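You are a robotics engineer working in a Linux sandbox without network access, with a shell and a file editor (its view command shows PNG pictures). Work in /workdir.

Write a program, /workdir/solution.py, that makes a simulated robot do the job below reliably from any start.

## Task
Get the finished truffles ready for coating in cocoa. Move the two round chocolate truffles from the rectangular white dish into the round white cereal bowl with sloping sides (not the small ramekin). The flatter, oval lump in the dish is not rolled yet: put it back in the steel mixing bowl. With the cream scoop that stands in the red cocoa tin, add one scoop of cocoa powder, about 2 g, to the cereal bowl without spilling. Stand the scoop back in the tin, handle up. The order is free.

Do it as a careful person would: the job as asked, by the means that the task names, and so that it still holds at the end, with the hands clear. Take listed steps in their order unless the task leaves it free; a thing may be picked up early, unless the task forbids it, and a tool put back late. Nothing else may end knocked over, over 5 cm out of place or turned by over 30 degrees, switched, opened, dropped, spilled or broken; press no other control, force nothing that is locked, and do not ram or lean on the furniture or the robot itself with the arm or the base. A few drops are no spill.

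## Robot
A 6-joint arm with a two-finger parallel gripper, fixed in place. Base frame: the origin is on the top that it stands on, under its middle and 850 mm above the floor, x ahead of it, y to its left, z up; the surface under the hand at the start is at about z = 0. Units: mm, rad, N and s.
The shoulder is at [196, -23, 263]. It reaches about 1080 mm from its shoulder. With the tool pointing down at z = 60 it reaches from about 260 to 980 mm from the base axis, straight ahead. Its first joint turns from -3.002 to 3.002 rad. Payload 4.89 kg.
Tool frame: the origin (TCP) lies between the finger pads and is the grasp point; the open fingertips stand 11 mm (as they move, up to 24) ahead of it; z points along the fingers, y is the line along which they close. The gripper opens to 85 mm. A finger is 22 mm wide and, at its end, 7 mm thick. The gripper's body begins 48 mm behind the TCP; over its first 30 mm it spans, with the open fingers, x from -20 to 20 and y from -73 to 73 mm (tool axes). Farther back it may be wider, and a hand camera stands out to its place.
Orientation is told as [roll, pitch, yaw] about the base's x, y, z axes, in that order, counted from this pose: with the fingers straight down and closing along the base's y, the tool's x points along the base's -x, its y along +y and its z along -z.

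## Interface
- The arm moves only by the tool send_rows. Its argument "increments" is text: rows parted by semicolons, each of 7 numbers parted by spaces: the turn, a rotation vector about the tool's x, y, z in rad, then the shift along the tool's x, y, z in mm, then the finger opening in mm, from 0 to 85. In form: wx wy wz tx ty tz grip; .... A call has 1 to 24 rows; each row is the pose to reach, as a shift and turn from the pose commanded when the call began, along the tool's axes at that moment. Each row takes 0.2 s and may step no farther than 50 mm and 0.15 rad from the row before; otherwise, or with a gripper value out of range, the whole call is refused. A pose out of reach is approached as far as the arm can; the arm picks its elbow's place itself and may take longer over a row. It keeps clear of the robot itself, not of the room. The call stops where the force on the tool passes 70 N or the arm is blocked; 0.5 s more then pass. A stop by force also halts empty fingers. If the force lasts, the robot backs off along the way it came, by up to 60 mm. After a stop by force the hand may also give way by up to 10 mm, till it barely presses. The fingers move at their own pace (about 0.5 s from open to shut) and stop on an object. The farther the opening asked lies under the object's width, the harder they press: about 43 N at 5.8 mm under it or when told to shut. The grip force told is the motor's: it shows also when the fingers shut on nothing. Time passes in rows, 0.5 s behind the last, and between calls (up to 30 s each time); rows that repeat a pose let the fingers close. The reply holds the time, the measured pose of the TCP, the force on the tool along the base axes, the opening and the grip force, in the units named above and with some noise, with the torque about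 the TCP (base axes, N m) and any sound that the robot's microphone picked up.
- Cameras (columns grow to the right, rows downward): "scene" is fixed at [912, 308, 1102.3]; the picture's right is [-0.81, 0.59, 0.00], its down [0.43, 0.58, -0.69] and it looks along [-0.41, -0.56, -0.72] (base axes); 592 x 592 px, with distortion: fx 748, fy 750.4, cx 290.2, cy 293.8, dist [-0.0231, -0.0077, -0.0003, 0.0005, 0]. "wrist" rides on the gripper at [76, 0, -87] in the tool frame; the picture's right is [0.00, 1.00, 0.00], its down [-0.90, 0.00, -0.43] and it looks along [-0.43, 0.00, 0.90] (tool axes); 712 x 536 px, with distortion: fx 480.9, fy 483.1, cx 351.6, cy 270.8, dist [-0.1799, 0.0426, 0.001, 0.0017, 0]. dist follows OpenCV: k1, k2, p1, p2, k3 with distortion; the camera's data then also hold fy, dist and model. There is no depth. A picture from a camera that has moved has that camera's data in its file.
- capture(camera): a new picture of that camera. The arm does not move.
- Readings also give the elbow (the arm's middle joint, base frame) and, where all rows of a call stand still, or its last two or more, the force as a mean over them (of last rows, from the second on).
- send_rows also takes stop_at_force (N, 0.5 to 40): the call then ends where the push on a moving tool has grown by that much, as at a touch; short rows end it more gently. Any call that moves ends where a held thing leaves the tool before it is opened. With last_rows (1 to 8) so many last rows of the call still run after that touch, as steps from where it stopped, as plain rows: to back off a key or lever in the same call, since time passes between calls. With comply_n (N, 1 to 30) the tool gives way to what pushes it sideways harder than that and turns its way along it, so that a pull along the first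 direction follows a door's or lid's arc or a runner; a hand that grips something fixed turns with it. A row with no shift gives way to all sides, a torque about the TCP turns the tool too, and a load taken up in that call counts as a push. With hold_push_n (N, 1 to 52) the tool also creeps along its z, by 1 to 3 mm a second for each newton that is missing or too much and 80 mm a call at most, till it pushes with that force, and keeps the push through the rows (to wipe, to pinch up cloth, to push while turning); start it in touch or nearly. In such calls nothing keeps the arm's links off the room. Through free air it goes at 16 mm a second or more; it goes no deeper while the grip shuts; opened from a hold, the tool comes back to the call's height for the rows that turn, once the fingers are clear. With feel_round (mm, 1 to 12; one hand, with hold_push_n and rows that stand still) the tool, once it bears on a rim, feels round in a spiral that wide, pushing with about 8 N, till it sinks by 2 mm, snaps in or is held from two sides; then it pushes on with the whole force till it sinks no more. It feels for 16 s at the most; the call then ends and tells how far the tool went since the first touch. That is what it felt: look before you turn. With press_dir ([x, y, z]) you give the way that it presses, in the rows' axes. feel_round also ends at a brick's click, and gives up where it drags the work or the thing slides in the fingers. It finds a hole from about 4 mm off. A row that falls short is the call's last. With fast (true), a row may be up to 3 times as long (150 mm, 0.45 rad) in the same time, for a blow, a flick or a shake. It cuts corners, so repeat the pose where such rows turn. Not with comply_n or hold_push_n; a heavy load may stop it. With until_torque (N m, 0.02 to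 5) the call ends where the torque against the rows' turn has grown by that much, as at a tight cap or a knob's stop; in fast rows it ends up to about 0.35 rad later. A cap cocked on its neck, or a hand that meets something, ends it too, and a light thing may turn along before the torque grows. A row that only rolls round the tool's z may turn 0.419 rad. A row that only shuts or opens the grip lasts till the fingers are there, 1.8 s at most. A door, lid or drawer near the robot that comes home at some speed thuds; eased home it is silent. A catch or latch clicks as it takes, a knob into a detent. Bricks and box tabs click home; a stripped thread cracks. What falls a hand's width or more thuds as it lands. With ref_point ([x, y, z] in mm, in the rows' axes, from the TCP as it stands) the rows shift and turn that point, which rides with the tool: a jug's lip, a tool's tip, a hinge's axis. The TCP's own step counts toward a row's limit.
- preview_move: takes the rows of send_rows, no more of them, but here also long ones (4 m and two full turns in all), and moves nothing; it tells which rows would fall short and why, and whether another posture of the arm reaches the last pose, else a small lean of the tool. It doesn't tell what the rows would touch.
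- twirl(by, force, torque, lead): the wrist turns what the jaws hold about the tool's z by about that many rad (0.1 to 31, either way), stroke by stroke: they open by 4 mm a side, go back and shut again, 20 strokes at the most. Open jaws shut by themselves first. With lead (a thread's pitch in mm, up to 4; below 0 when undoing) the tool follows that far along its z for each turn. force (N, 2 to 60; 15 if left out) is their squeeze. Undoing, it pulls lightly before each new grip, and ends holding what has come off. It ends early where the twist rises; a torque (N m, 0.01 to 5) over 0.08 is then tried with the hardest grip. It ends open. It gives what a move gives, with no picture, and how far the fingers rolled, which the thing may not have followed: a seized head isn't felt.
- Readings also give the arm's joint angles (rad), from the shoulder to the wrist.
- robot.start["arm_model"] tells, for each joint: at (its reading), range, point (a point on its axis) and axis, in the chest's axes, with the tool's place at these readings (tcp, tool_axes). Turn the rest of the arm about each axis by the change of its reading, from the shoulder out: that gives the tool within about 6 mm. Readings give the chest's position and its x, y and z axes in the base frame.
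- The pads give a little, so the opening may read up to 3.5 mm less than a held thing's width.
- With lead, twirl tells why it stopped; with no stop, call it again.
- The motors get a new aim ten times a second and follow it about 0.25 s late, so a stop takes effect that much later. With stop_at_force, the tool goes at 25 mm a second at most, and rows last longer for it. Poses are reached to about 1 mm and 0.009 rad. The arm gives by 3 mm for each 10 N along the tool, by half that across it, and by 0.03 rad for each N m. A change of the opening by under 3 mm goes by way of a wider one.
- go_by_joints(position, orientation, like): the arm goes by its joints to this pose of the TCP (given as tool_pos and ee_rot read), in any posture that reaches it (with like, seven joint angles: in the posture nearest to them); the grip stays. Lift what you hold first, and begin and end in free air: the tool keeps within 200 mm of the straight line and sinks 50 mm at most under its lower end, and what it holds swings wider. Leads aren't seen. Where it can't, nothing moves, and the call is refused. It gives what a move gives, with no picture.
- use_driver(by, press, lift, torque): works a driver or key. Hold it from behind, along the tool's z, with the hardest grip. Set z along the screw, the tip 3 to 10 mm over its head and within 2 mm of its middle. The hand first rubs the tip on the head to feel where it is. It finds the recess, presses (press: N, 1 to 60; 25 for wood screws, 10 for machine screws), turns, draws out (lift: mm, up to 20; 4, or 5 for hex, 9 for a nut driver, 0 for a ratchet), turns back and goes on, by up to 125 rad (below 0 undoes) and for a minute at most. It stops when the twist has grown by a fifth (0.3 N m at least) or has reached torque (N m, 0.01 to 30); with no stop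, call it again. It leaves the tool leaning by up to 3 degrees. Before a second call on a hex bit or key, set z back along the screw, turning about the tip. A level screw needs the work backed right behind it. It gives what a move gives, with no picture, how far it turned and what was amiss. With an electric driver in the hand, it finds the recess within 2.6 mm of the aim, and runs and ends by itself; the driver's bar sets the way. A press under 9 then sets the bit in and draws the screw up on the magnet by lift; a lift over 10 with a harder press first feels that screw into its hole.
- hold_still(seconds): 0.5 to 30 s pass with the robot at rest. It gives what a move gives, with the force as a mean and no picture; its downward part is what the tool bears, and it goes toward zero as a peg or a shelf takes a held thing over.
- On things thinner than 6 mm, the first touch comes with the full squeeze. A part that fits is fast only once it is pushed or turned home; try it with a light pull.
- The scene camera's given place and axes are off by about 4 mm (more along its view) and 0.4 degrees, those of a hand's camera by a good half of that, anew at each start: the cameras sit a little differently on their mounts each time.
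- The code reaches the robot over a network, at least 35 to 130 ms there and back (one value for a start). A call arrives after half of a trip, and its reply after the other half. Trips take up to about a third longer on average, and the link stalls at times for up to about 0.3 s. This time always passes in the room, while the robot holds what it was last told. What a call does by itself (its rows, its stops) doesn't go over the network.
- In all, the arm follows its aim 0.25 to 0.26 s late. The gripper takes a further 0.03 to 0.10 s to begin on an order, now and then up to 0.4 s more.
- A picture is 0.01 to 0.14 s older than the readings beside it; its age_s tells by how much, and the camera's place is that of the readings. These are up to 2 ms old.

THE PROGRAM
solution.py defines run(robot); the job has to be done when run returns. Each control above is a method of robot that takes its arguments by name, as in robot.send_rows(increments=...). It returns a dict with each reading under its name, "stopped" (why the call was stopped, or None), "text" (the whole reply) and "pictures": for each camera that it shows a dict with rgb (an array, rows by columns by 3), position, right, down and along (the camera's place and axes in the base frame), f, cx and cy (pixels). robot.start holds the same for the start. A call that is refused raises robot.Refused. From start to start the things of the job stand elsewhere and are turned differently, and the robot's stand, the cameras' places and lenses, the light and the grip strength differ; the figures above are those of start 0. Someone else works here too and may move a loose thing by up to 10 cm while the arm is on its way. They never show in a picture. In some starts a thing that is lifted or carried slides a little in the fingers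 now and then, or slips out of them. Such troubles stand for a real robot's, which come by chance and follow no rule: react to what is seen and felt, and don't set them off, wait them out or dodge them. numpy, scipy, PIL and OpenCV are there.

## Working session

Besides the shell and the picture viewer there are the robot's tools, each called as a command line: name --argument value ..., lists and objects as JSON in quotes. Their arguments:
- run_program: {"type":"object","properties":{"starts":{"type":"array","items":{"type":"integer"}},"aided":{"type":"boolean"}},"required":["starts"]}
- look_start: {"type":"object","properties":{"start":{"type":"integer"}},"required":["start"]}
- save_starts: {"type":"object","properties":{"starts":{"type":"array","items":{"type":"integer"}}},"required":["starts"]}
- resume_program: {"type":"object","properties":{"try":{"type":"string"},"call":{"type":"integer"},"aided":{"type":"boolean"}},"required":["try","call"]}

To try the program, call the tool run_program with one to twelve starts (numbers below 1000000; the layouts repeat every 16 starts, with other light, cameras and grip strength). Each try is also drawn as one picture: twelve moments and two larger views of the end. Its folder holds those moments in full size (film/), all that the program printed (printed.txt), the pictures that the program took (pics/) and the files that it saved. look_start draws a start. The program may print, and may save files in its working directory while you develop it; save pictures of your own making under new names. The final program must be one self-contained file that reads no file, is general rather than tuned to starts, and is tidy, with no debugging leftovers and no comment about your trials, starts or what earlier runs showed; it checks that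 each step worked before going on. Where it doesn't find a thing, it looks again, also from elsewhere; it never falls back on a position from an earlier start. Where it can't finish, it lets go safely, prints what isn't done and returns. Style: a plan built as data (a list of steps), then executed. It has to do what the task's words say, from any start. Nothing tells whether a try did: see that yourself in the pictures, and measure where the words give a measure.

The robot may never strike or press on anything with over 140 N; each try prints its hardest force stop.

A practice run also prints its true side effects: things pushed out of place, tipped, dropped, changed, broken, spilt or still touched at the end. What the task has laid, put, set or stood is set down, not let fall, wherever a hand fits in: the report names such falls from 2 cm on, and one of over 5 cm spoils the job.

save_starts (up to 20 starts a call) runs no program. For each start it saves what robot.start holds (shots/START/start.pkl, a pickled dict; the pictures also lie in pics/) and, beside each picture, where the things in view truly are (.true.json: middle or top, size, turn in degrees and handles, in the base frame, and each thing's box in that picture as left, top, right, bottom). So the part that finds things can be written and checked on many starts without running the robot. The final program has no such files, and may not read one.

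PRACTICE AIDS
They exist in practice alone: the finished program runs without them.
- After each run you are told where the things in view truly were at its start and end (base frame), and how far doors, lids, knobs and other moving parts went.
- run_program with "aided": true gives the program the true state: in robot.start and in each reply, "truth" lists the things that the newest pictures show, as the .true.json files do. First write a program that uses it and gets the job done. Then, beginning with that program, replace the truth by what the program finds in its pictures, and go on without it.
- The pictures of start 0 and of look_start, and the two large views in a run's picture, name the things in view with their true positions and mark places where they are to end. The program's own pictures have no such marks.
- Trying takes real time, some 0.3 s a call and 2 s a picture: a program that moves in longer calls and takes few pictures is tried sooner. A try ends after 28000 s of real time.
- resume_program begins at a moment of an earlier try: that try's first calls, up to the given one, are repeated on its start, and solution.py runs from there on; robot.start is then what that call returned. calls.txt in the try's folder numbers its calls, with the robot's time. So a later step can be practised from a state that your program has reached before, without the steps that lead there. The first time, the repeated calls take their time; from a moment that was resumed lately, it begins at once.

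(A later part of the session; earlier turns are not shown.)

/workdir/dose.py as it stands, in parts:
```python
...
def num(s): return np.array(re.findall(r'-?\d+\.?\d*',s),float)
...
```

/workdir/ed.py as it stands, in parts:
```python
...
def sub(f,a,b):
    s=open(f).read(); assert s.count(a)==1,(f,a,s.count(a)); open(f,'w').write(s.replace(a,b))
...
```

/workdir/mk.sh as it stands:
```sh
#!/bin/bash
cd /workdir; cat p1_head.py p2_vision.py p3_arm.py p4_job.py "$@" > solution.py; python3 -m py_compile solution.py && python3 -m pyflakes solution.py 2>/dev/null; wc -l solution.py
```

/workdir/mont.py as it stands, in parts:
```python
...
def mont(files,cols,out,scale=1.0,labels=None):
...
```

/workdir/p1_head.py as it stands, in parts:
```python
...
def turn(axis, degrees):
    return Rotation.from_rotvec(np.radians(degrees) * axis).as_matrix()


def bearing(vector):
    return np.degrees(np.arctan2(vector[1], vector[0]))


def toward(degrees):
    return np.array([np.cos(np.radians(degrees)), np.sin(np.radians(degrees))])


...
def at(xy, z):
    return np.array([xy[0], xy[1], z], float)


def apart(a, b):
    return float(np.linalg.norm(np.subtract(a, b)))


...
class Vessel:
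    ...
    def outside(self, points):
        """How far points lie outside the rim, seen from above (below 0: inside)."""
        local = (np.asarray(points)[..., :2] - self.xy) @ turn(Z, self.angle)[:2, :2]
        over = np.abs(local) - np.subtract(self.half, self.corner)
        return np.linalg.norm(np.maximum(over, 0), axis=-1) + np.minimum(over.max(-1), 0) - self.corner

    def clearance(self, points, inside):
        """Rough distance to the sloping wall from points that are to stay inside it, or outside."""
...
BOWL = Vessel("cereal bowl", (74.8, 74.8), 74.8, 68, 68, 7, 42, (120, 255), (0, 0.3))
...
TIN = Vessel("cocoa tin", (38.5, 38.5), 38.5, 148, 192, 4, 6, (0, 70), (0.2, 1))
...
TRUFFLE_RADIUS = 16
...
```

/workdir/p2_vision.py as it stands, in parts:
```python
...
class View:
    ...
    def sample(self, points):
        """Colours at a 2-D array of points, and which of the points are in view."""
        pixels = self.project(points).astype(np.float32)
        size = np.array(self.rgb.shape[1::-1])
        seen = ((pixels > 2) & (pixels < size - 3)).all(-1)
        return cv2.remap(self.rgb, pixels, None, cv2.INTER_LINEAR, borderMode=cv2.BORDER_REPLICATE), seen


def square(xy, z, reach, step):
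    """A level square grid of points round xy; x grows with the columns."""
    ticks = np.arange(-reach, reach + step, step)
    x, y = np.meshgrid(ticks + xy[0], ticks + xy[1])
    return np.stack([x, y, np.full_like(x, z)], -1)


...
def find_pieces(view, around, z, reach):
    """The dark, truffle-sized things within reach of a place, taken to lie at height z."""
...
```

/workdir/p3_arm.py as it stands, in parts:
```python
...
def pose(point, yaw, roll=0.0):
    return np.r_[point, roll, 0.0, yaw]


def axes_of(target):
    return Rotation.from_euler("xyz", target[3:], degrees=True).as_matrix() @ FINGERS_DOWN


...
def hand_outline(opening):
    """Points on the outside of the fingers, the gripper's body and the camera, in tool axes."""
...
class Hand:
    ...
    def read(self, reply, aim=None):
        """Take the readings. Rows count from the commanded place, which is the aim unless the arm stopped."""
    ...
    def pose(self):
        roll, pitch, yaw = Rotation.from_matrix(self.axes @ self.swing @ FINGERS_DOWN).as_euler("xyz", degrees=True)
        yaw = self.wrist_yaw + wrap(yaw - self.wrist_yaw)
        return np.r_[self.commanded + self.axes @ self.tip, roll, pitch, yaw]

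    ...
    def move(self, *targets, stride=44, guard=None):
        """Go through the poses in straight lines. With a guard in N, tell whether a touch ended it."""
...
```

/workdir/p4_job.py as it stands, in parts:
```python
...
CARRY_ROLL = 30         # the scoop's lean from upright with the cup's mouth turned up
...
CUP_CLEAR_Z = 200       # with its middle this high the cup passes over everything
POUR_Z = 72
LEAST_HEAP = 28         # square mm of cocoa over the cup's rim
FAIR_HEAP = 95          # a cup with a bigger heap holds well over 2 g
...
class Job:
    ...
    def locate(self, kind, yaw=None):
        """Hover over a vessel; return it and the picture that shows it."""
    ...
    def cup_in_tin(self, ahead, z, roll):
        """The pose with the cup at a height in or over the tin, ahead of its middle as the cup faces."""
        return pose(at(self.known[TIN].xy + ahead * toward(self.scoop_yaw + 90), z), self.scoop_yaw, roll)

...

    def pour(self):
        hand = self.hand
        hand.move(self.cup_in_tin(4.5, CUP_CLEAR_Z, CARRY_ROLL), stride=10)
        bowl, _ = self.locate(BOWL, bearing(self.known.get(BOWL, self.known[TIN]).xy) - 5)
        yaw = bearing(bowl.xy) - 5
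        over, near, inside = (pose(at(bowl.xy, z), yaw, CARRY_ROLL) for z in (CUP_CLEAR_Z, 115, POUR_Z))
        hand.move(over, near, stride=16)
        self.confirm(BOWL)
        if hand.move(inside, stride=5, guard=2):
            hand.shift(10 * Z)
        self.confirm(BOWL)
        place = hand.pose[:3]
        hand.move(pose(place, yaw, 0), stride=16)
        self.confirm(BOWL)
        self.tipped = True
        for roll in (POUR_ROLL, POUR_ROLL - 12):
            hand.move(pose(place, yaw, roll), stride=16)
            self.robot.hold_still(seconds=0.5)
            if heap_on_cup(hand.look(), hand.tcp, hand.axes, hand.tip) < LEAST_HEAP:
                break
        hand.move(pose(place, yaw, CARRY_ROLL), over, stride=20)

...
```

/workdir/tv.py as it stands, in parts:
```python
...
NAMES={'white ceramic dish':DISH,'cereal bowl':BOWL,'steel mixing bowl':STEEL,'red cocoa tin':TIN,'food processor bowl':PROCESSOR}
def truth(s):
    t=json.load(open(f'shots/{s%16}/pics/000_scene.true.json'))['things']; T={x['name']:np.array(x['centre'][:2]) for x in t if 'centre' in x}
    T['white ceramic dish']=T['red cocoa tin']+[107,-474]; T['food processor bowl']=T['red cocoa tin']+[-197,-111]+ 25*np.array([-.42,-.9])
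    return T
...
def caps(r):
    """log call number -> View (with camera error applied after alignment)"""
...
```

```bash
cd /workdir && cat dev.py keys.py dev_force.py ed.py endpics.py tv.py mont.py
```

```text
# ---- practice only
import sys, time, json
np.set_printoptions(suppress=True)
_log = open('log.txt', 'w')
def _p(*a): print(*a, file=_log, flush=True)
def _wrap(name):
    f = globals()[name]
    def g(*a, **k):
        r = f(*a, **k); _p('   ', name, _short(r)); return r
    globals()[name] = g
def _short(r):
    if isinstance(r, Vessel): return f'{r.name} {r.xy.round(1)} s{r.scale:.3f}'
    if isinstance(r, Piece): return f'({r.xy.round(1)} {r.length:.1f}x{r.width:.1f} a{r.angle:.0f} s{r.shade:.2f})'
    if isinstance(r, (list, tuple)): return ' '.join(map(_short, r))
    return str(None if r is None else np.round(r, 2))
for _n in ('find_vessel', 'find_pieces', 'piece_in_hand', 'find_ring', 'find_cup', 'heap_on_cup', 'brown_area'): _wrap(_n)
_confirm = Job.confirm
def _c(job, kind):
    look = job.hand.look
    def l():
        v = look(); f, sh = fit_rim(v, job.known[kind]); _p('    confirm', kind.name, (f.xy - job.known[kind].xy).round(1), round(sh, 2)); return v
    job.hand.look = l
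    try: return _confirm(job, kind)
    finally: del job.hand.look
Job.confirm = _c
class _Spy:
    def __init__(s, r): s.r = r; s.start = r.start; s.Refused = r.Refused; s.n = 0
    def __getattr__(s, n):
        def g(**k):
            s.n += 1; r = getattr(s.r, n)(**k)
            if n == 'capture': _p(s.n, 'capture', k['camera'])
            elif n == 'send_rows': _p(s.n, r['clock'], r['tool_pos'], np.degrees(r['ee_rot']).round(1), 'c', k['increments'].split()[-1], 'w', r['width'], r['gripper_force'], 'F', r['force'], 'rows', k['increments'].count(';') + 1, k.get('stop_at_force', ''), r['stopped'] or '')
            return r
        return g
_run, _carry = run, carry_out
def carry_out(job, step):
    _p('==', step.name); r = _carry(job, step)
    if 'align' in step.name: _p('camera error', job.hand.camera_error.round(1))
    return r
def run(robot): _run(_Spy(robot))

_KEYS = {'565.8_290.2': 200, '491.8_290.2': 201, '595.6_290.2': 202, '575.8_290.2': 203, '474.5_290.2': 204, '601.6_290.2': 205, '566.6_290.2': 206, '570.8_290.2': 207, '597.2_290.2': 208, '763.6_290.2': 209, '777.0_290.2': 210, '507.8_290.2': 211, '719.4_290.2': 212, '580.8_290.2': 213, '494.0_290.2': 214, '456.3_290.2': 215, '575.0_290.2': 216, '521.7_290.2': 217, '497.1_290.2': 218, '476.1_290.2': 219}

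_S = {'step': '', 'done': False, 'case': None}
def _drop(job, to):
    h = job.hand; _S['done'] = True
    _move(h, to, stride=15); o = h.opening; h.grip(max(o, h.width) + 14); h.grip(o)
    _p('FORCED DROP at', h.tcp); raise Trouble('a held thing left the tool')
_move = Hand.move
def _m(h, *t, **k):
    job, c, st = _S['job'], _S['case'], _S['step']; p = h.pose; e = t[-1]
    mid = lambda f, a=p: a + f * (e - a)
    if not _S['done']:
        rise = e[2] - p[2] > 60 and apart(p[:2], e[:2]) < 15; far = apart(p[:2], e[:2]) > 120
        if job.load:
            if c == 0 and 'lump' in st and rise: _drop(job, mid(0.5))
            if c == 1 and 'lump' in st and far: _drop(job, np.r_[mid(0.5)[:2], 158, mid(0.5)[3:]])
            if c == 2 and 'first' in st and rise: _drop(job, mid(0.8))
            if c == 3 and 'first' in st and far: _drop(job, np.r_[job.known[DISH].xy + [-90, 160], 116, p[3:]])
            if c == 4 and 'second' in st and far: _drop(job, np.r_[job.known[BOWL].xy + [10, -25], 125, p[3:]])
            if c == 12 and 'second' in st and far: _drop(job, np.r_[job.known[DISH].xy + [0, 108], 116, p[3:]])
            if c == 13 and 'first' in st and far: _drop(job, np.r_[job.known[BOWL].xy + [0, -90], 116, p[3:]])
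        if job.has_scoop:
            if c == 5 and rise: _drop(job, mid(0.25))
            if c == 6 and rise: _drop(job, mid(0.8))
            if c == 8 and 'stand' in st and k.get('guard'): _drop(job, p)
    return _move(h, *t, **k)
Hand.move = _m
_heap0 = heap_on_cup
def heap_on_cup(*a):
    r = _heap0(*a)
    if _S['case'] in (7, 14, 15) and not _S['done']: _S['done'] = True; return 0
    return r
_lower = Job.lower_cup
def _l(job, *a):
    if _S['case'] == 9: raise Trouble('forced')
    return _lower(job, *a)
Job.lower_cup = _l
_fv = find_vessel
def find_vessel(view, *a):
    if _S['case'] == 10 and view.rgb.shape[0] == view.rgb.shape[1]: return None
    return _fv(view, *a)
_carry2 = carry_out; _SH = []
def carry_out(job, step):
    p = job.robot.start['pictures']['scene']
    _S.update(step=step.name, job=job, case=_KEYS['%.1f_%.1f' % (p['f'], p['cx'])] - 200)
    if _S['case'] == 11:
        for k, v in job.known.items():
            if k is not PROCESSOR and not any(v is s for s in _SH):
                job.known[k] = replace(v, xy=v.xy + 95 * toward(np.random.uniform(0, 360))); _SH.append(job.known[k])
    return _carry2(job, step)
import re
def sub(f,a,b):
    s=open(f).read(); assert s.count(a)==1,(f,a,s.count(a)); open(f,'w').write(s.replace(a,b))
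def between(f,a,b,new):
    s=open(f).read(); i=s.index(a); j=s.index(b,i) if b else len(s); open(f,'w').write(s[:i]+new+s[j:])
H='p1_head.py';V='p2_vision.py';A='p3_arm.py';J='p4_job.py'
from tv import *
from mont import mont
from dose import heap_area,num
import re
o=[];lab=[]
ds=sorted(glob.glob(f'runs/{sys.argv[1]}_start*'),key=lambda d:int(d.split('start')[1]))
for d in ds:
    r=d[5:]; C=caps(r)
    vs=[v for v in C.values() if any('brown_area' in x for x in v.res)]
    if not vs: continue
    v=vs[-1]; xy=num(v.res[0])[:2]
    o.append(v.sample(square(xy,20,80,0.5))[0][...,::-1].astype(np.uint8)); lab.append(r[9:]+' '+v.res[-1].split()[-1])
mont(o,4,'v/a.png',1.0,lab)
o=[]
for d in ds:
    f=sorted(glob.glob(d+'/film/*.png'))
    i=cv2.imread(f[3]); o.append(i)
mont(o,4,'v/b.png',0.55,[d[14:] for d in ds])
import pickle,glob,json,sys,time,os
exec(open('p1_head.py').read()+open('p2_vision.py').read())
NAMES={'white ceramic dish':DISH,'cereal bowl':BOWL,'steel mixing bowl':STEEL,'red cocoa tin':TIN,'food processor bowl':PROCESSOR}
def truth(s):
    t=json.load(open(f'shots/{s%16}/pics/000_scene.true.json'))['things']; T={x['name']:np.array(x['centre'][:2]) for x in t if 'centre' in x}
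    T['white ceramic dish']=T['red cocoa tin']+[107,-474]; T['food processor bowl']=T['red cocoa tin']+[-197,-111]+ 25*np.array([-.42,-.9])
    return T
def shot(s,c='scene'): return View(pickle.load(open(f'shots/{s}/start.pkl','rb'))['pictures'][c])
def pv(r,n,c='wrist'): return View(pickle.load(open(f'runs/{r}/{n}.pkl','rb'))['pictures'][c])
def fmt(f,t): return '   --    ' if f is None else '%4.0f,%4.0f'%tuple(f.xy-t)
def pic(r,n,shift=(0,0,0)):
    f=glob.glob(f'runs/{r}/pics/{n:03d}_*.png')[0]; d=json.load(open(f[:-4]+'.json')); d['rgb']=cv2.imread(f)[...,::-1]
    return View(d,shift)
CAM=np.array([[0,1,0],[-0.903,0,-0.43],[-0.43,0,0.903]])
def tool(v):
    R=v.axes.T@CAM; return v.origin-R@[76,0,-87],R
def im(v): return np.ascontiguousarray(v.rgb[...,::-1].astype(np.uint8))
def caps(r):
    """log call number -> View (with camera error applied after alignment)"""
    L=open(f'runs/{r}/log.txt').read().split('\n'); files=[f for f in sorted(glob.glob(f'runs/{r}/pics/*.png')) if not os.path.basename(f).startswith('000')]
    out={}; err=np.zeros(3); k=0
    for i,l in enumerate(L):
        if l.startswith('camera error'): err=np.array(l.split('[')[1].strip(' ]').split(),float)
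        if ' capture ' in l:
            f=files[k]; k+=1; d=json.load(open(f[:-4]+'.json')); d['rgb']=cv2.imread(f)[...,::-1]
            v=View(d)
            if 'wrist' in l: v.tcp,v.R=tool(v); v.origin=v.origin+v.R@err
            j=i+1; v.res=[]
            while j<len(L) and L[j].startswith('    '): v.res.append(L[j].strip()); j+=1
            out[int(l.split()[0])]=v
    return out
import cv2,numpy as np,sys
def mont(files,cols,out,scale=1.0,labels=None):
    ims=[cv2.imread(f) if isinstance(f,str) else f for f in files]
    ims=[cv2.resize(i,None,fx=scale,fy=scale,interpolation=cv2.INTER_AREA if scale<1 else cv2.INTER_CUBIC) for i in ims]
    h=max(i.shape[0] for i in ims);w=max(i.shape[1] for i in ims)
    rows=(len(ims)+cols-1)//cols
    M=np.zeros((rows*h,cols*w,3),np.uint8)
    for k,i in enumerate(ims):
        y,x=k//cols*h,k%cols*w
        M[y:y+i.shape[0],x:x+i.shape[1]]=i
        if labels: cv2.putText(M,str(labels[k]),(x+4,y+18),0,0.6,(0,255,255),2)
    cv2.imwrite(out,M)
import pickle
def pk(run,name,cam='wrist'):
    import glob
    d=sorted(glob.glob(f'runs/{run:03d}_*'))[0] if isinstance(run,int) else 'runs/'+run
    return pickle.load(open(f'{d}/{name}.pkl','rb'))['pictures'][cam]
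def bgr(d,g=1.0): return (255*(d['rgb'][...,::-1]/255.)**g).astype(np.uint8)
```

```bash
cd /workdir && cat > t31.py <<'EOF'
from tv import *
from mont import mont
from dose import num
o=[];lab=[]
ds=sorted(glob.glob(f'runs/{sys.argv[1]}_start*'),key=lambda d:int(d.split('start')[1]))
for d in ds:
    r=d[5:]; C=caps(r)
    vs=[v for v in C.values() if any('brown_area' in x for x in v.res)]
    if not vs: continue
    v=vs[-1]; xy=np.array(num(v.res[0])[:2])
    head=bearing(xy)-5+90
    g=square((0,0),12,80,0.5); g[...,:2]=g[...,:2]@turn(Z,head)[:2,:2].T+xy
    i=np.ascontiguousarray(v.sample(g)[0][...,::-1].astype(np.uint8))
    cv2.drawMarker(i,(160,160),(0,0,255),cv2.MARKER_CROSS,12,1)
    o.append(i); lab.append(r[9:]+' '+vs[0].res[-1].split()[-1]+' '+v.res[-1].split()[-1])
mont(o,4,'v/a.png',1.0,lab)
EOF
python3 t31.py 037
```

```text
(no output)
```

View /workdir/v/a.png

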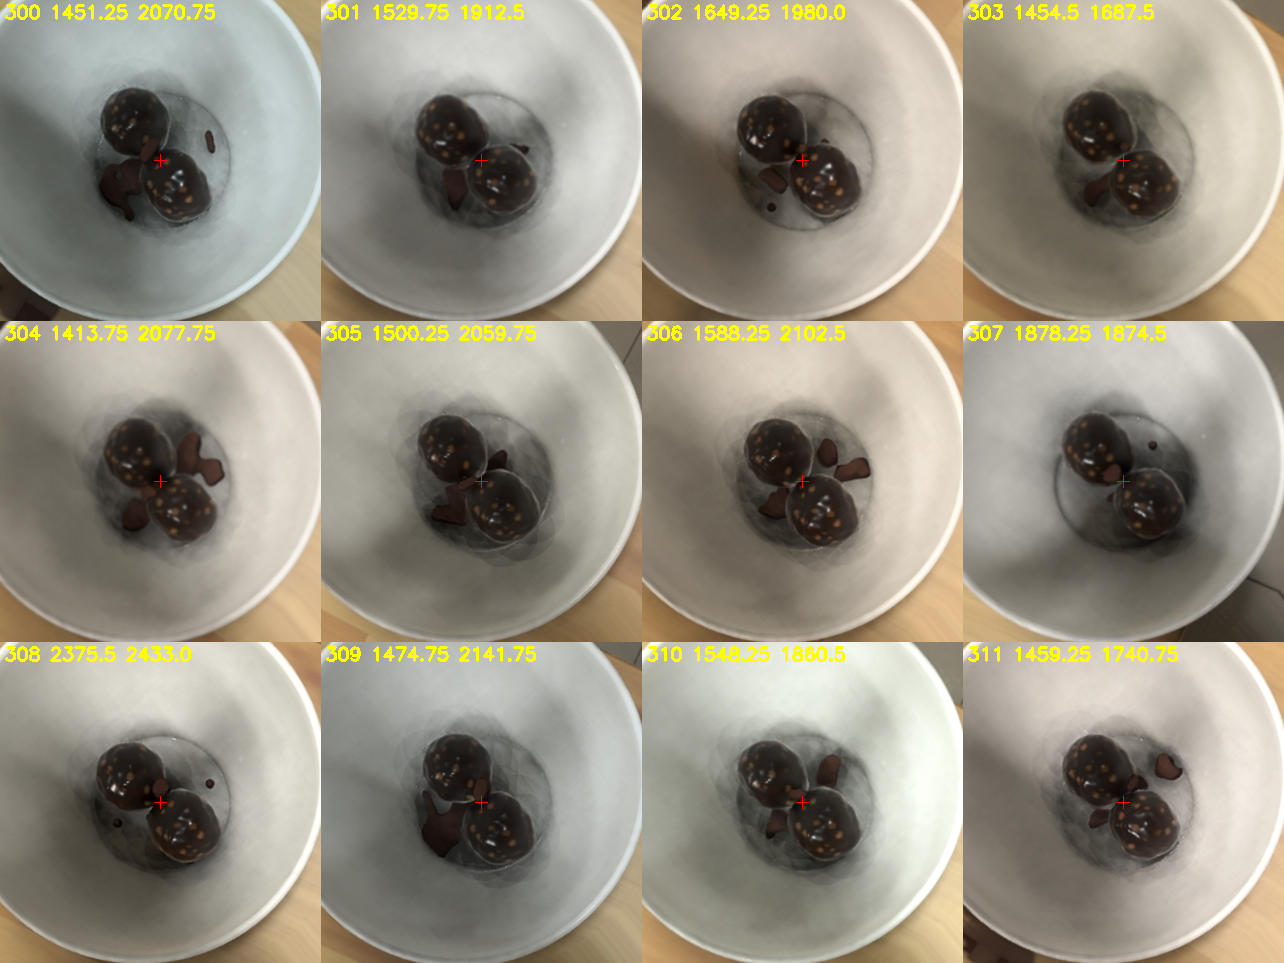

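```bash
cd /workdir && python3 - <<'EOF'
from ed import *
sub(J,'''POUR_Z = 72
''','''POUR_Z = 60             # of the cup's middle beside the truffles
''')
sub(J,'''    def pour(self):
        hand = self.hand
        hand.move(self.cup_in_tin(4.5, CUP_CLEAR_Z, CARRY_ROLL), stride=10)
        bowl, _ = self.locate(BOWL, bearing(self.known.get(BOWL, self.known[TIN]).xy) - 5)
        yaw = bearing(bowl.xy) - 5
        over, near, inside = (pose(at(bowl.xy, z), yaw, CARRY_ROLL) for z in (CUP_CLEAR_Z, 115, POUR_Z))
''','''    def plan_pour(self):
        """Place and yaw for the cup: low beside the truffles if both are seen, else higher over the bowl's middle."""
        bowl, view = self.locate(BOWL, bearing(self.known.get(BOWL, self.known[TIN]).xy) - 5)
        yaw = bearing(bowl.xy) - 5
        truffles = find_pieces(view, bowl.xy, BOWL.floor + TRUFFLE_RADIUS, 50)
        if len(truffles) < 2:
            return bowl.xy, POUR_Z + 12, yaw
        spots = bowl.xy + 20 * toward(np.arange(0, 360, 10)).T
        return max(spots, key=lambda spot: min(apart(spot, truffle.xy) for truffle in truffles)), POUR_Z, yaw

    def pour(self):
        hand = self.hand
        hand.move(self.cup_in_tin(4.5, CUP_CLEAR_Z, CARRY_ROLL), stride=10)
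        spot, lowest, yaw = self.plan_pour()
        over, near, inside = (pose(at(spot, z), yaw, CARRY_ROLL) for z in (CUP_CLEAR_Z, 115, lowest))
''')
EOF
cat > t32.py <<'EOF'
from tv import *
exec(open('p3_arm.py').read())
for s in range(16):
    T=truth(s); K=[replace(v,xy=T[n]) for n,v in NAMES.items()]
    b=T['cereal bowl']; yaw=bearing(b)-5; out=[]
    for roll in (30,0,-45,-57):
        best=(1e9,'')
        for a in range(0,360,30):
            t=pose(at(b+20*toward(a),60),yaw,roll); R=axes_of(t); tcp=t[:3]-162*R[:,2]
            pts=tcp+hand_outline(8)@R.T
            for v in K:
                c=replace(v,height=v.top).clearance(pts,False).min()
                best=min(best,(round(c),v.name))
        out.append(best)
    print(s,b.round(),T['steel mixing bowl'].round(),T['red cocoa tin'].round(),out)
EOF
python3 t32.py
```

```text
0 [ 636. -379.] [ 248. -574.] [ 530. -150.] [(109, 'cereal bowl'), (133, 'cereal bowl'), (76, 'cocoa tin'), (67, 'cereal bowl')]
1 [ 686. -288.] [ 280. -658.] [ 530. -150.] [(109, 'cereal bowl'), (107, 'cocoa tin'), (85, 'cereal bowl'), (67, 'cereal bowl')]
2 [ 628. -304.] [ 151. -516.] [ 530. -100.] [(109, 'cereal bowl'), (124, 'cocoa tin'), (47, 'cocoa tin'), (48, 'cocoa tin')]
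3 [ 684. -234.] [ 342. -577.] [ 530. -150.] [(107, 'cocoa tin'), (97, 'cocoa tin'), (85, 'cereal bowl'), (67, 'cereal bowl')]
4 [ 634. -244.] [ 161. -498.] [530. -50.] [(109, 'cereal bowl'), (121, 'cocoa tin'), (37, 'cocoa tin'), (38, 'cocoa tin')]
5 [ 647. -232.] [ 304. -524.] [530. -50.] [(109, 'cereal bowl'), (117, 'cocoa tin'), (47, 'cocoa tin'), (48, 'cocoa tin')]
6 [ 662. -291.] [ 161. -523.] [ 530. -100.] [(109, 'cereal bowl'), (123, 'cocoa tin'), (73, 'cocoa tin'), (67, 'cereal bowl')]
7 [ 589. -316.] [ 169. -560.] [ 530. -100.] [(98, 'food processor bowl'), (128, 'cocoa tin'), (21, 'cocoa tin'), (20, 'cocoa tin')]
8 [ 612. -327.] [ 247. -613.] [ 530. -150.] [(92, 'food processor bowl'), (106, 'cocoa tin'), (43, 'cocoa tin'), (44, 'cocoa tin')]
9 [ 635. -264.] [ 320. -583.] [ 530. -100.] [(108, 'food processor bowl'), (105, 'cocoa tin'), (50, 'cocoa tin'), (51, 'cocoa tin')]
10 [ 615. -355.] [ 283. -599.] [ 530. -150.] [(101, 'food processor bowl'), (120, 'cocoa tin'), (49, 'cocoa tin'), (50, 'cocoa tin')]
11 [ 667. -243.] [ 285. -509.] [530. -50.] [(109, 'cereal bowl'), (128, 'cocoa tin'), (66, 'cocoa tin'), (66, 'cocoa tin')]
12 [ 587. -306.] [ 298. -585.] [ 530. -100.] [(94, 'food processor bowl'), (122, 'cocoa tin'), (17, 'cocoa tin'), (16, 'cocoa tin')]
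13 [ 597. -264.] [ 313. -552.] [ 530. -100.] [(87, 'food processor bowl'), (102, 'cocoa tin'), (22, 'cocoa tin'), (22, 'cocoa tin')]
14 [ 571. -263.] [ 316. -599.] [ 530. -100.] [(78, 'food processor bowl'), (92, 'cocoa tin'), (13, 'cocoa tin'), (10, 'cocoa tin')]
15 [ 647. -324.] [ 165. -553.] [ 530. -100.] [(109, 'cereal bowl'), (133, 'cereal bowl'), (71, 'cocoa tin'), (67, 'cereal bowl')]
```

```bash
cd /workdir && cat > t33.py <<'EOF'
from tv import *
exec(open('p3_arm.py').read())
rng=np.random.default_rng(0)
tip=np.array([0,2,162.])
outline=np.vstack([hand_outline(8),np.linspace(0,1,9)[:,None]*tip])
def room(K,place,yaw,rolls):
    pts=[]
    for roll in rolls:
        R=axes_of(pose(place,yaw,roll)); pts.append(place-R@tip+outline@R.T)
    pts=np.vstack(pts)
    return min(v.clearance(pts,False).min() for v in K if v.name!='cereal bowl')
res=[];base=[]
for s in range(16):
    T=truth(s); K=[replace(v,xy=T[n]) for n,v in NAMES.items()]
    b0=T['cereal bowl']
    base.append([min(room(K,at(b0+20*toward(a),60),bearing(b0)-5,r) for a in range(0,360,45)) for r in ((30,0,-45),(-57,))])
    for k in range(40):
        b=b0+rng.uniform(40,100)*toward(rng.uniform(0,360))
        if min(v.outside(b) for v in K if v.name!='cereal bowl')<78: continue
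        p=at(b+20*toward(rng.uniform(0,360)),60); y=bearing(b)-5
        rr=[room(K,p,y+d,(30,0,-45,-57)) for d in (0,-20,20,-40,40)]
        res.append([room(K,p,y,(30,0,-45)),rr[0],max(rr[:3]),max(rr),np.linalg.norm(b)])
res=np.array(res); print(np.round(base).T); print(len(res)); 
for t in (0,10,20): print(t,(res[:,:4]<t).mean(0).round(3))
print(res[res[:,1]<20,4].max())
EOF
python3 t33.py
```

```text
[[ 94. 121.  74. 118.  68.  73.  93.  61.  71.  76.  75.  86.  59.  61.
   49.  91.]
 [ 88. 122.  63. 118.  54.  65.  91.  35.  65.  71.  66.  81.  32.  44.
   30.  83.]]
591
0 [0.    0.002 0.    0.   ]
10 [0.003 0.003 0.    0.   ]
20 [0.008 0.037 0.    0.   ]
641.276414971561
```

```bash
cd /workdir && ./mk.sh dev.py keys.py dev_force.py
```

```text
1228 solution.py
```

run_program --starts '[205,206,207,208,209,211,214,215,216,217,218,219]'

```text
start 205: the program ran to its end; ended at 334 s after 187 calls; force stops 0; side effects: none; picture: runs/038_start205/film.png
truly, at the start (base frame, mm): chocolate truffle middle [688.0, -488.0, 20.0]; cereal bowl middle [597.0, -264.0, 34.0], turned 133.0 degrees; chocolate truffle middle [683.0, -538.0, 21.0]; truffle mix lump middle [633.0, -586.0, 16.0]; steel mixing bowl middle [313.0, -552.0, 55.0], turned -67.0 degrees; cream scoop middle [507.0, -100.0, 96.0], turned 180.0 degrees; red cocoa tin middle [530.0, -100.0, 74.0], turned -90.0 degrees; cocoa tin top [530.0, -100.0, 4.0], turned -90.0 degrees; wooden spatula middle [366.0, -199.0, 85.0], turned 10.0 degrees
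truly, at the end (base frame, mm): chocolate truffle middle [589.0, -248.0, 23.0]; cereal bowl middle [597.0, -264.0, 34.0], turned 133.0 degrees; chocolate truffle middle [605.0, -282.0, 24.0]; truffle mix lump middle [321.0, -564.0, 37.0]; steel mixing bowl middle [313.0, -552.0, 55.0], turned -67.0 degrees; cream scoop middle [505.0, -99.0, 97.0], turned 176.0 degrees; red cocoa tin middle [529.0, -100.0, 74.0], turned -90.0 degrees; cocoa tin top [529.0, -100.0, 4.0], turned -90.0 degrees; wooden spatula middle [366.0, -199.0, 85.0], turned 10.0 degrees
add a scoop of cocoa to the cereal bowl: a held thing left the tool
All done.

start 206: the program ran to its end; ended at 321 s after 179 calls; force stops 0; side effects: none; picture: runs/038_start206/film.png
truly, at the start (base frame, mm): chocolate truffle middle [688.0, -487.0, 20.0]; cereal bowl middle [571.0, -263.0, 34.0], turned 99.0 degrees; chocolate truffle middle [683.0, -537.0, 21.0]; truffle mix lump middle [633.0, -586.0, 16.0]; steel mixing bowl middle [316.0, -599.0, 55.0], turned -101.0 degrees; cream scoop middle [507.0, -100.0, 96.0], turned 180.0 degrees; red cocoa tin middle [530.0, -100.0, 74.0], turned -90.0 degrees; wooden spatula middle [367.0, -199.0, 85.0], turned 10.0 degrees; food processor bowl middle [333.0, -211.0, 73.0], turned -155.0 degrees
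truly, at the end (base frame, mm): chocolate truffle middle [565.0, -246.0, 23.0]; cereal bowl middle [571.0, -263.0, 34.0], turned 99.0 degrees; chocolate truffle middle [578.0, -281.0, 24.0]; truffle mix lump middle [321.0, -602.0, 40.0]; steel mixing bowl middle [316.0, -599.0, 55.0], turned -101.0 degrees; cream scoop middle [507.0, -99.0, 99.0], turned 176.0 degrees; red cocoa tin middle [530.0, -100.0, 74.0], turned -90.0 degrees; wooden spatula middle [367.0, -199.0, 85.0], turned 10.0 degrees; food processor bowl middle [333.0, -211.0, 73.0], turned -155.0 degrees
add a scoop of cocoa to the cereal bowl: a held thing left the tool
All done.

start 207: the program ran to its end; ended at 278 s after 152 calls; force stops 0; side effects: none; picture: runs/038_start207/film.png
truly, at the start (base frame, mm): chocolate truffle middle [688.0, -488.0, 20.0]; cereal bowl middle [647.0, -324.0, 34.0], turned -80.0 degrees; chocolate truffle middle [683.0, -538.0, 21.0]; truffle mix lump middle [633.0, -586.0, 16.0]; steel mixing bowl middle [165.0, -553.0, 55.0], turned 97.0 degrees; cream scoop middle [507.0, -100.0, 96.0], turned 180.0 degrees; red cocoa tin middle [530.0, -100.0, 74.0], turned -90.0 degrees; cocoa tin top [530.0, -100.0, 4.0], turned -90.0 degrees; chocolate truffle mix middle [162.0, -552.0, 17.0]
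truly, at the end (base frame, mm): chocolate truffle middle [640.0, -308.0, 23.0]; cereal bowl middle [647.0, -324.0, 34.0], turned -80.0 degrees; chocolate truffle middle [652.0, -340.0, 24.0]; truffle mix lump middle [173.0, -565.0, 37.0]; steel mixing bowl middle [165.0, -553.0, 55.0], turned 97.0 degrees; cream scoop middle [508.0, -98.0, 99.0], turned 174.0 degrees; red cocoa tin middle [530.0, -100.0, 74.0], turned -90.0 degrees; cocoa tin top [530.0, -100.0, 4.0], turned -90.0 degrees; chocolate truffle mix middle [165.0, -552.0, 16.0]
move the first truffle to the cereal bowl: the grip did not take
All done.

start 208: the program ran to its end; ended at 255 s after 148 calls; force stops 0; side effects: none; picture: runs/038_start208/film.png
truly, at the start (base frame, mm): chocolate truffle middle [688.0, -537.0, 20.0]; cereal bowl middle [636.0, -379.0, 34.0], turned 5.0 degrees; chocolate truffle middle [683.0, -587.0, 21.0]; truffle mix lump middle [633.0, -636.0, 16.0]; steel mixing bowl middle [248.0, -574.0, 55.0], turned 81.0 degrees; cream scoop middle [507.0, -150.0, 96.0], turned 180.0 degrees; red cocoa tin middle [530.0, -150.0, 74.0], turned -90.0 degrees; sponge middle [330.0, 0.0, 16.0]; wooden spatula middle [367.0, -249.0, 85.0], turned 10.0 degrees
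truly, at the end (base frame, mm): chocolate truffle middle [634.0, -363.0, 23.0]; cereal bowl middle [636.0, -380.0, 34.0], turned 5.0 degrees; chocolate truffle middle [637.0, -397.0, 24.0]; truffle mix lump middle [247.0, -575.0, 39.0]; steel mixing bowl middle [248.0, -574.0, 55.0], turned 80.0 degrees; cream scoop middle [514.0, -152.0, 100.0], turned -176.0 degrees; red cocoa tin middle [529.0, -150.0, 74.0], turned -90.0 degrees; sponge middle [330.0, 0.0, 16.0]; wooden spatula middle [367.0, -249.0, 85.0], turned 10.0 degrees
stand the scoop back in the tin: a held thing left the tool
All done.

start 209: the program ran to its end; ended at 336 s after 195 calls; force stops 0; side effects: none; picture: runs/038_start209/film.png
truly, at the start (base frame, mm): chocolate truffle middle [688.0, -537.0, 20.0]; cereal bowl middle [686.0, -288.0, 34.0], turned -8.0 degrees; chocolate truffle middle [683.0, -587.0, 21.0]; truffle mix lump middle [633.0, -636.0, 16.0]; steel mixing bowl middle [280.0, -658.0, 55.0], turned 179.0 degrees; cream scoop middle [507.0, -150.0, 96.0], turned 180.0 degrees; red cocoa tin middle [530.0, -150.0, 74.0], turned -90.0 degrees; wooden spatula middle [367.0, -249.0, 85.0], turned 10.0 degrees; food processor bowl middle [333.0, -261.0, 73.0], turned -155.0 degrees; chocolate truffle mix middle [278.0, -661.0, 17.0]
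truly, at the end (base frame, mm): chocolate truffle middle [692.0, -303.0, 23.0]; cereal bowl middle [686.0, -288.0, 34.0], turned -8.0 degrees; chocolate truffle middle [681.0, -271.0, 24.0]; truffle mix lump middle [276.0, -657.0, 39.0]; steel mixing bowl middle [280.0, -658.0, 55.0], turned 179.0 degrees; cream scoop middle [560.0, -643.0, 37.0], turned -132.0 degrees; red cocoa tin middle [530.0, -150.0, 74.0], turned -90.0 degrees; wooden spatula middle [367.0, -249.0, 85.0], turned 10.0 degrees; food processor bowl middle [333.0, -261.0, 73.0], turned -155.0 degrees; chocolate truffle mix middle [278.0, -661.0, 16.0]
stand the scoop back in the tin: forced
stand the scoop back in the tin: forced
stand the scoop back in the tin: forced
stand the scoop back in the tin: forced
stand the scoop back in the tin: forced
Not done: stand the scoop back in the tin

start 211: the program ran to its end; ended at 496 s after 329 calls; force stops 0; side effects: none; picture: runs/038_start211/film.png
truly, at the start (base frame, mm): chocolate truffle middle [688.0, -537.0, 20.0]; cereal bowl middle [684.0, -234.0, 34.0], turned -177.0 degrees; chocolate truffle middle [683.0, -587.0, 21.0]; truffle mix lump middle [633.0, -636.0, 16.0]; steel mixing bowl middle [342.0, -577.0, 55.0], turned 94.0 degrees; cream scoop middle [507.0, -150.0, 96.0], turned 180.0 degrees; red cocoa tin middle [530.0, -150.0, 74.0], turned -90.0 degrees; wooden spatula middle [367.0, -249.0, 85.0], turned 10.0 degrees; food processor bowl middle [333.0, -261.0, 73.0], turned -155.0 degrees
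truly, at the end (base frame, mm): chocolate truffle middle [695.0, -247.0, 23.0]; cereal bowl middle [684.0, -234.0, 34.0], turned -177.0 degrees; chocolate truffle middle [675.0, -220.0, 24.0]; truffle mix lump middle [340.0, -576.0, 40.0]; steel mixing bowl middle [342.0, -577.0, 55.0], turned 94.0 degrees; cream scoop middle [256.0, -542.0, 97.0], turned 169.0 degrees; red cocoa tin middle [530.0, -150.0, 74.0], turned -90.0 degrees; wooden spatula middle [367.0, -249.0, 85.0], turned 10.0 degrees; food processor bowl middle [333.0, -261.0, 73.0], turned -155.0 degrees
truly, parts that move: kitchen scale tare button slides from 0 (shut) to 2 (open) mm: -0 at the start, -0 to -0 on the way, -0 at the end
stand the scoop back in the tin: the scoop's cup is not to be seen
stand the scoop back in the tin: the cocoa tin is not to be seen
stand the scoop back in the tin: the cocoa tin is not where it was
stand the scoop back in the tin: the cocoa tin is not to be seen
stand the scoop back in the tin: the cocoa tin is not to be seen
Not done: stand the scoop back in the tin

start 214: the program ran to its end; ended at 245 s after 138 calls; force stops 0; side effects: none; picture: runs/038_start214/film.png
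truly, at the start (base frame, mm): chocolate truffle middle [688.0, -487.0, 20.0]; cereal bowl middle [662.0, -291.0, 34.0], turned -153.0 degrees; chocolate truffle middle [683.0, -537.0, 21.0]; truffle mix lump middle [633.0, -586.0, 16.0]; steel mixing bowl middle [161.0, -523.0, 55.0], turned 172.0 degrees; cream scoop middle [507.0, -100.0, 96.0], turned 180.0 degrees; red cocoa tin middle [530.0, -100.0, 74.0], turned -90.0 degrees; wooden spatula middle [367.0, -199.0, 85.0], turned 10.0 degrees; food processor bowl middle [333.0, -211.0, 73.0], turned -155.0 degrees; white ceramic dish middle [637.0, -574.0, 26.0], turned -91.0 degrees
truly, at the end (base frame, mm): chocolate truffle middle [668.0, -305.0, 23.0]; cereal bowl middle [662.0, -291.0, 34.0], turned -153.0 degrees; chocolate truffle middle [656.0, -275.0, 24.0]; truffle mix lump middle [159.0, -530.0, 39.0]; steel mixing bowl middle [161.0, -523.0, 55.0], turned 172.0 degrees; cream scoop middle [507.0, -99.0, 97.0], turned -176.0 degrees; red cocoa tin middle [530.0, -100.0, 74.0], turned -90.0 degrees; wooden spatula middle [367.0, -199.0, 85.0], turned 10.0 degrees; food processor bowl middle [333.0, -211.0, 73.0], turned -155.0 degrees; white ceramic dish middle [637.0, -574.0, 26.0], turned -91.0 degrees
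All done.

start 215: the program ran to its end; ended at 245 s after 136 calls; force stops 0; side effects: none; picture: runs/038_start215/film.png
truly, at the start (base frame, mm): chocolate truffle middle [688.0, -488.0, 20.0]; cereal bowl middle [589.0, -316.0, 34.0], turned -106.0 degrees; chocolate truffle middle [683.0, -538.0, 21.0]; truffle mix lump middle [633.0, -586.0, 16.0]; steel mixing bowl middle [169.0, -560.0, 55.0], turned 145.0 degrees; cream scoop middle [507.0, -100.0, 96.0], turned 180.0 degrees; red cocoa tin middle [530.0, -100.0, 74.0], turned -90.0 degrees
truly, at the end (base frame, mm): chocolate truffle middle [595.0, -332.0, 23.0]; cereal bowl middle [589.0, -316.0, 34.0], turned -106.0 degrees; chocolate truffle middle [583.0, -300.0, 24.0]; truffle mix lump middle [179.0, -585.0, 38.0]; steel mixing bowl middle [169.0, -560.0, 55.0], turned 145.0 degrees; cream scoop middle [508.0, -98.0, 98.0], turned 178.0 degrees; red cocoa tin middle [530.0, -100.0, 74.0], turned -90.0 degrees
All done.

start 216: the program ran to its end; ended at 265 s after 151 calls; force stops 0; side effects: none; picture: runs/038_start216/film.png
truly, at the start (base frame, mm): chocolate truffle middle [688.0, -537.0, 20.0]; cereal bowl middle [612.0, -327.0, 34.0], turned -156.0 degrees; chocolate truffle middle [683.0, -587.0, 21.0]; truffle mix lump middle [633.0, -636.0, 16.0]; steel mixing bowl middle [247.0, -613.0, 55.0], turned 6.0 degrees; cream scoop middle [507.0, -150.0, 96.0], turned 180.0 degrees; red cocoa tin middle [530.0, -150.0, 74.0], turned -90.0 degrees; wooden spatula middle [367.0, -249.0, 85.0], turned 10.0 degrees; food processor bowl middle [333.0, -261.0, 73.0], turned -155.0 degrees
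truly, at the end (base frame, mm): chocolate truffle middle [617.0, -342.0, 23.0]; cereal bowl middle [612.0, -327.0, 34.0], turned -156.0 degrees; chocolate truffle middle [607.0, -309.0, 24.0]; truffle mix lump middle [232.0, -611.0, 37.0]; steel mixing bowl middle [247.0, -613.0, 55.0], turned 6.0 degrees; cream scoop middle [508.0, -150.0, 95.0], turned -180.0 degrees; red cocoa tin middle [530.0, -150.0, 74.0], turned -90.0 degrees; wooden spatula middle [367.0, -249.0, 85.0], turned 10.0 degrees; food processor bowl middle [333.0, -261.0, 73.0], turned -155.0 degrees
put the lump back in the mixing bowl: the piece is not in the fingers
All done.

start 217: the program ran to its end; ended at 277 s after 160 calls; force stops 0; side effects: none; picture: runs/038_start217/film.png
truly, at the start (base frame, mm): chocolate truffle middle [688.0, -488.0, 20.0]; cereal bowl middle [635.0, -264.0, 34.0], turned -164.0 degrees; chocolate truffle middle [683.0, -538.0, 21.0]; truffle mix lump middle [633.0, -586.0, 16.0]; steel mixing bowl middle [320.0, -583.0, 55.0], turned 89.0 degrees; cream scoop middle [507.0, -100.0, 96.0], turned 180.0 degrees; red cocoa tin middle [530.0, -100.0, 74.0], turned -90.0 degrees; cocoa tin top [530.0, -100.0, 4.0], turned -90.0 degrees; wooden spatula middle [366.0, -199.0, 85.0], turned 10.0 degrees; food processor bowl middle [333.0, -211.0, 73.0], turned -155.0 degrees
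truly, at the end (base frame, mm): chocolate truffle middle [641.0, -279.0, 23.0]; cereal bowl middle [635.0, -264.0, 34.0], turned -164.0 degrees; chocolate truffle middle [629.0, -247.0, 24.0]; truffle mix lump middle [313.0, -574.0, 41.0]; steel mixing bowl middle [320.0, -583.0, 55.0], turned 89.0 degrees; cream scoop middle [507.0, -99.0, 99.0], turned 180.0 degrees; red cocoa tin middle [530.0, -100.0, 74.0], turned -90.0 degrees; cocoa tin top [530.0, -100.0, 4.0], turned -90.0 degrees; wooden spatula middle [366.0, -199.0, 85.0], turned 10.0 degrees; food processor bowl middle [333.0, -211.0, 73.0], turned -155.0 degrees
All done.

start 218: the program ran to its end; ended at 298 s after 175 calls; force stops 0; side effects: none; picture: runs/038_start218/film.png
truly, at the start (base frame, mm): chocolate truffle middle [688.0, -537.0, 20.0]; cereal bowl middle [615.0, -355.0, 34.0], turned 13.0 degrees; chocolate truffle middle [683.0, -587.0, 21.0]; truffle mix lump middle [633.0, -636.0, 16.0]; steel mixing bowl middle [283.0, -599.0, 55.0], turned 97.0 degrees; cream scoop middle [507.0, -150.0, 96.0], turned 180.0 degrees; red cocoa tin middle [530.0, -150.0, 74.0], turned -90.0 degrees; wooden spatula middle [367.0, -249.0, 85.0], turned 10.0 degrees; food processor bowl middle [333.0, -261.0, 73.0], turned -155.0 degrees; chocolate truffle mix middle [280.0, -598.0, 17.0]
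truly, at the end (base frame, mm): chocolate truffle middle [619.0, -371.0, 23.0]; cereal bowl middle [615.0, -355.0, 34.0], turned 13.0 degrees; chocolate truffle middle [611.0, -338.0, 24.0]; truffle mix lump middle [284.0, -607.0, 38.0]; steel mixing bowl middle [283.0, -599.0, 55.0], turned 97.0 degrees; cream scoop middle [506.0, -148.0, 97.0], turned 179.0 degrees; red cocoa tin middle [529.0, -150.0, 74.0], turned -90.0 degrees; wooden spatula middle [367.0, -249.0, 85.0], turned 10.0 degrees; food processor bowl middle [333.0, -261.0, 73.0], turned -155.0 degrees; chocolate truffle mix middle [280.0, -598.0, 16.0]
All done.

start 219: the program ran to its end; ended at 317 s after 176 calls; force stops 0; side effects: none; picture: runs/038_start219/film.png
truly, at the start (base frame, mm): chocolate truffle middle [688.0, -437.0, 20.0]; cereal bowl middle [667.0, -243.0, 34.0], turned 84.0 degrees; chocolate truffle middle [683.0, -487.0, 21.0]; truffle mix lump middle [633.0, -536.0, 16.0]; steel mixing bowl middle [285.0, -509.0, 55.0], turned -75.0 degrees; cream scoop middle [507.0, -50.0, 96.0], turned 180.0 degrees; red cocoa tin middle [530.0, -50.0, 74.0], turned -90.0 degrees; cocoa tin top [530.0, -50.0, 4.0], turned -90.0 degrees; chocolate truffle mix middle [288.0, -510.0, 17.0]
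truly, at the end (base frame, mm): chocolate truffle middle [672.0, -174.0, 23.0]; cereal bowl middle [661.0, -159.0, 34.0], turned 85.0 degrees; chocolate truffle middle [654.0, -147.0, 23.0]; truffle mix lump middle [282.0, -506.0, 40.0]; steel mixing bowl middle [285.0, -509.0, 55.0], turned -75.0 degrees; cream scoop middle [508.0, -51.0, 99.0], turned 177.0 degrees; red cocoa tin middle [530.0, -50.0, 74.0], turned -90.0 degrees; cocoa tin top [530.0, -50.0, 4.0], turned -90.0 degrees; chocolate truffle mix middle [288.0, -510.0, 16.0]; wooden spatula middle [367.0, -149.0, 85.0], turned 10.0 degrees
move the first truffle to the cereal bowl: the hand met something over the bowl
All done.
```

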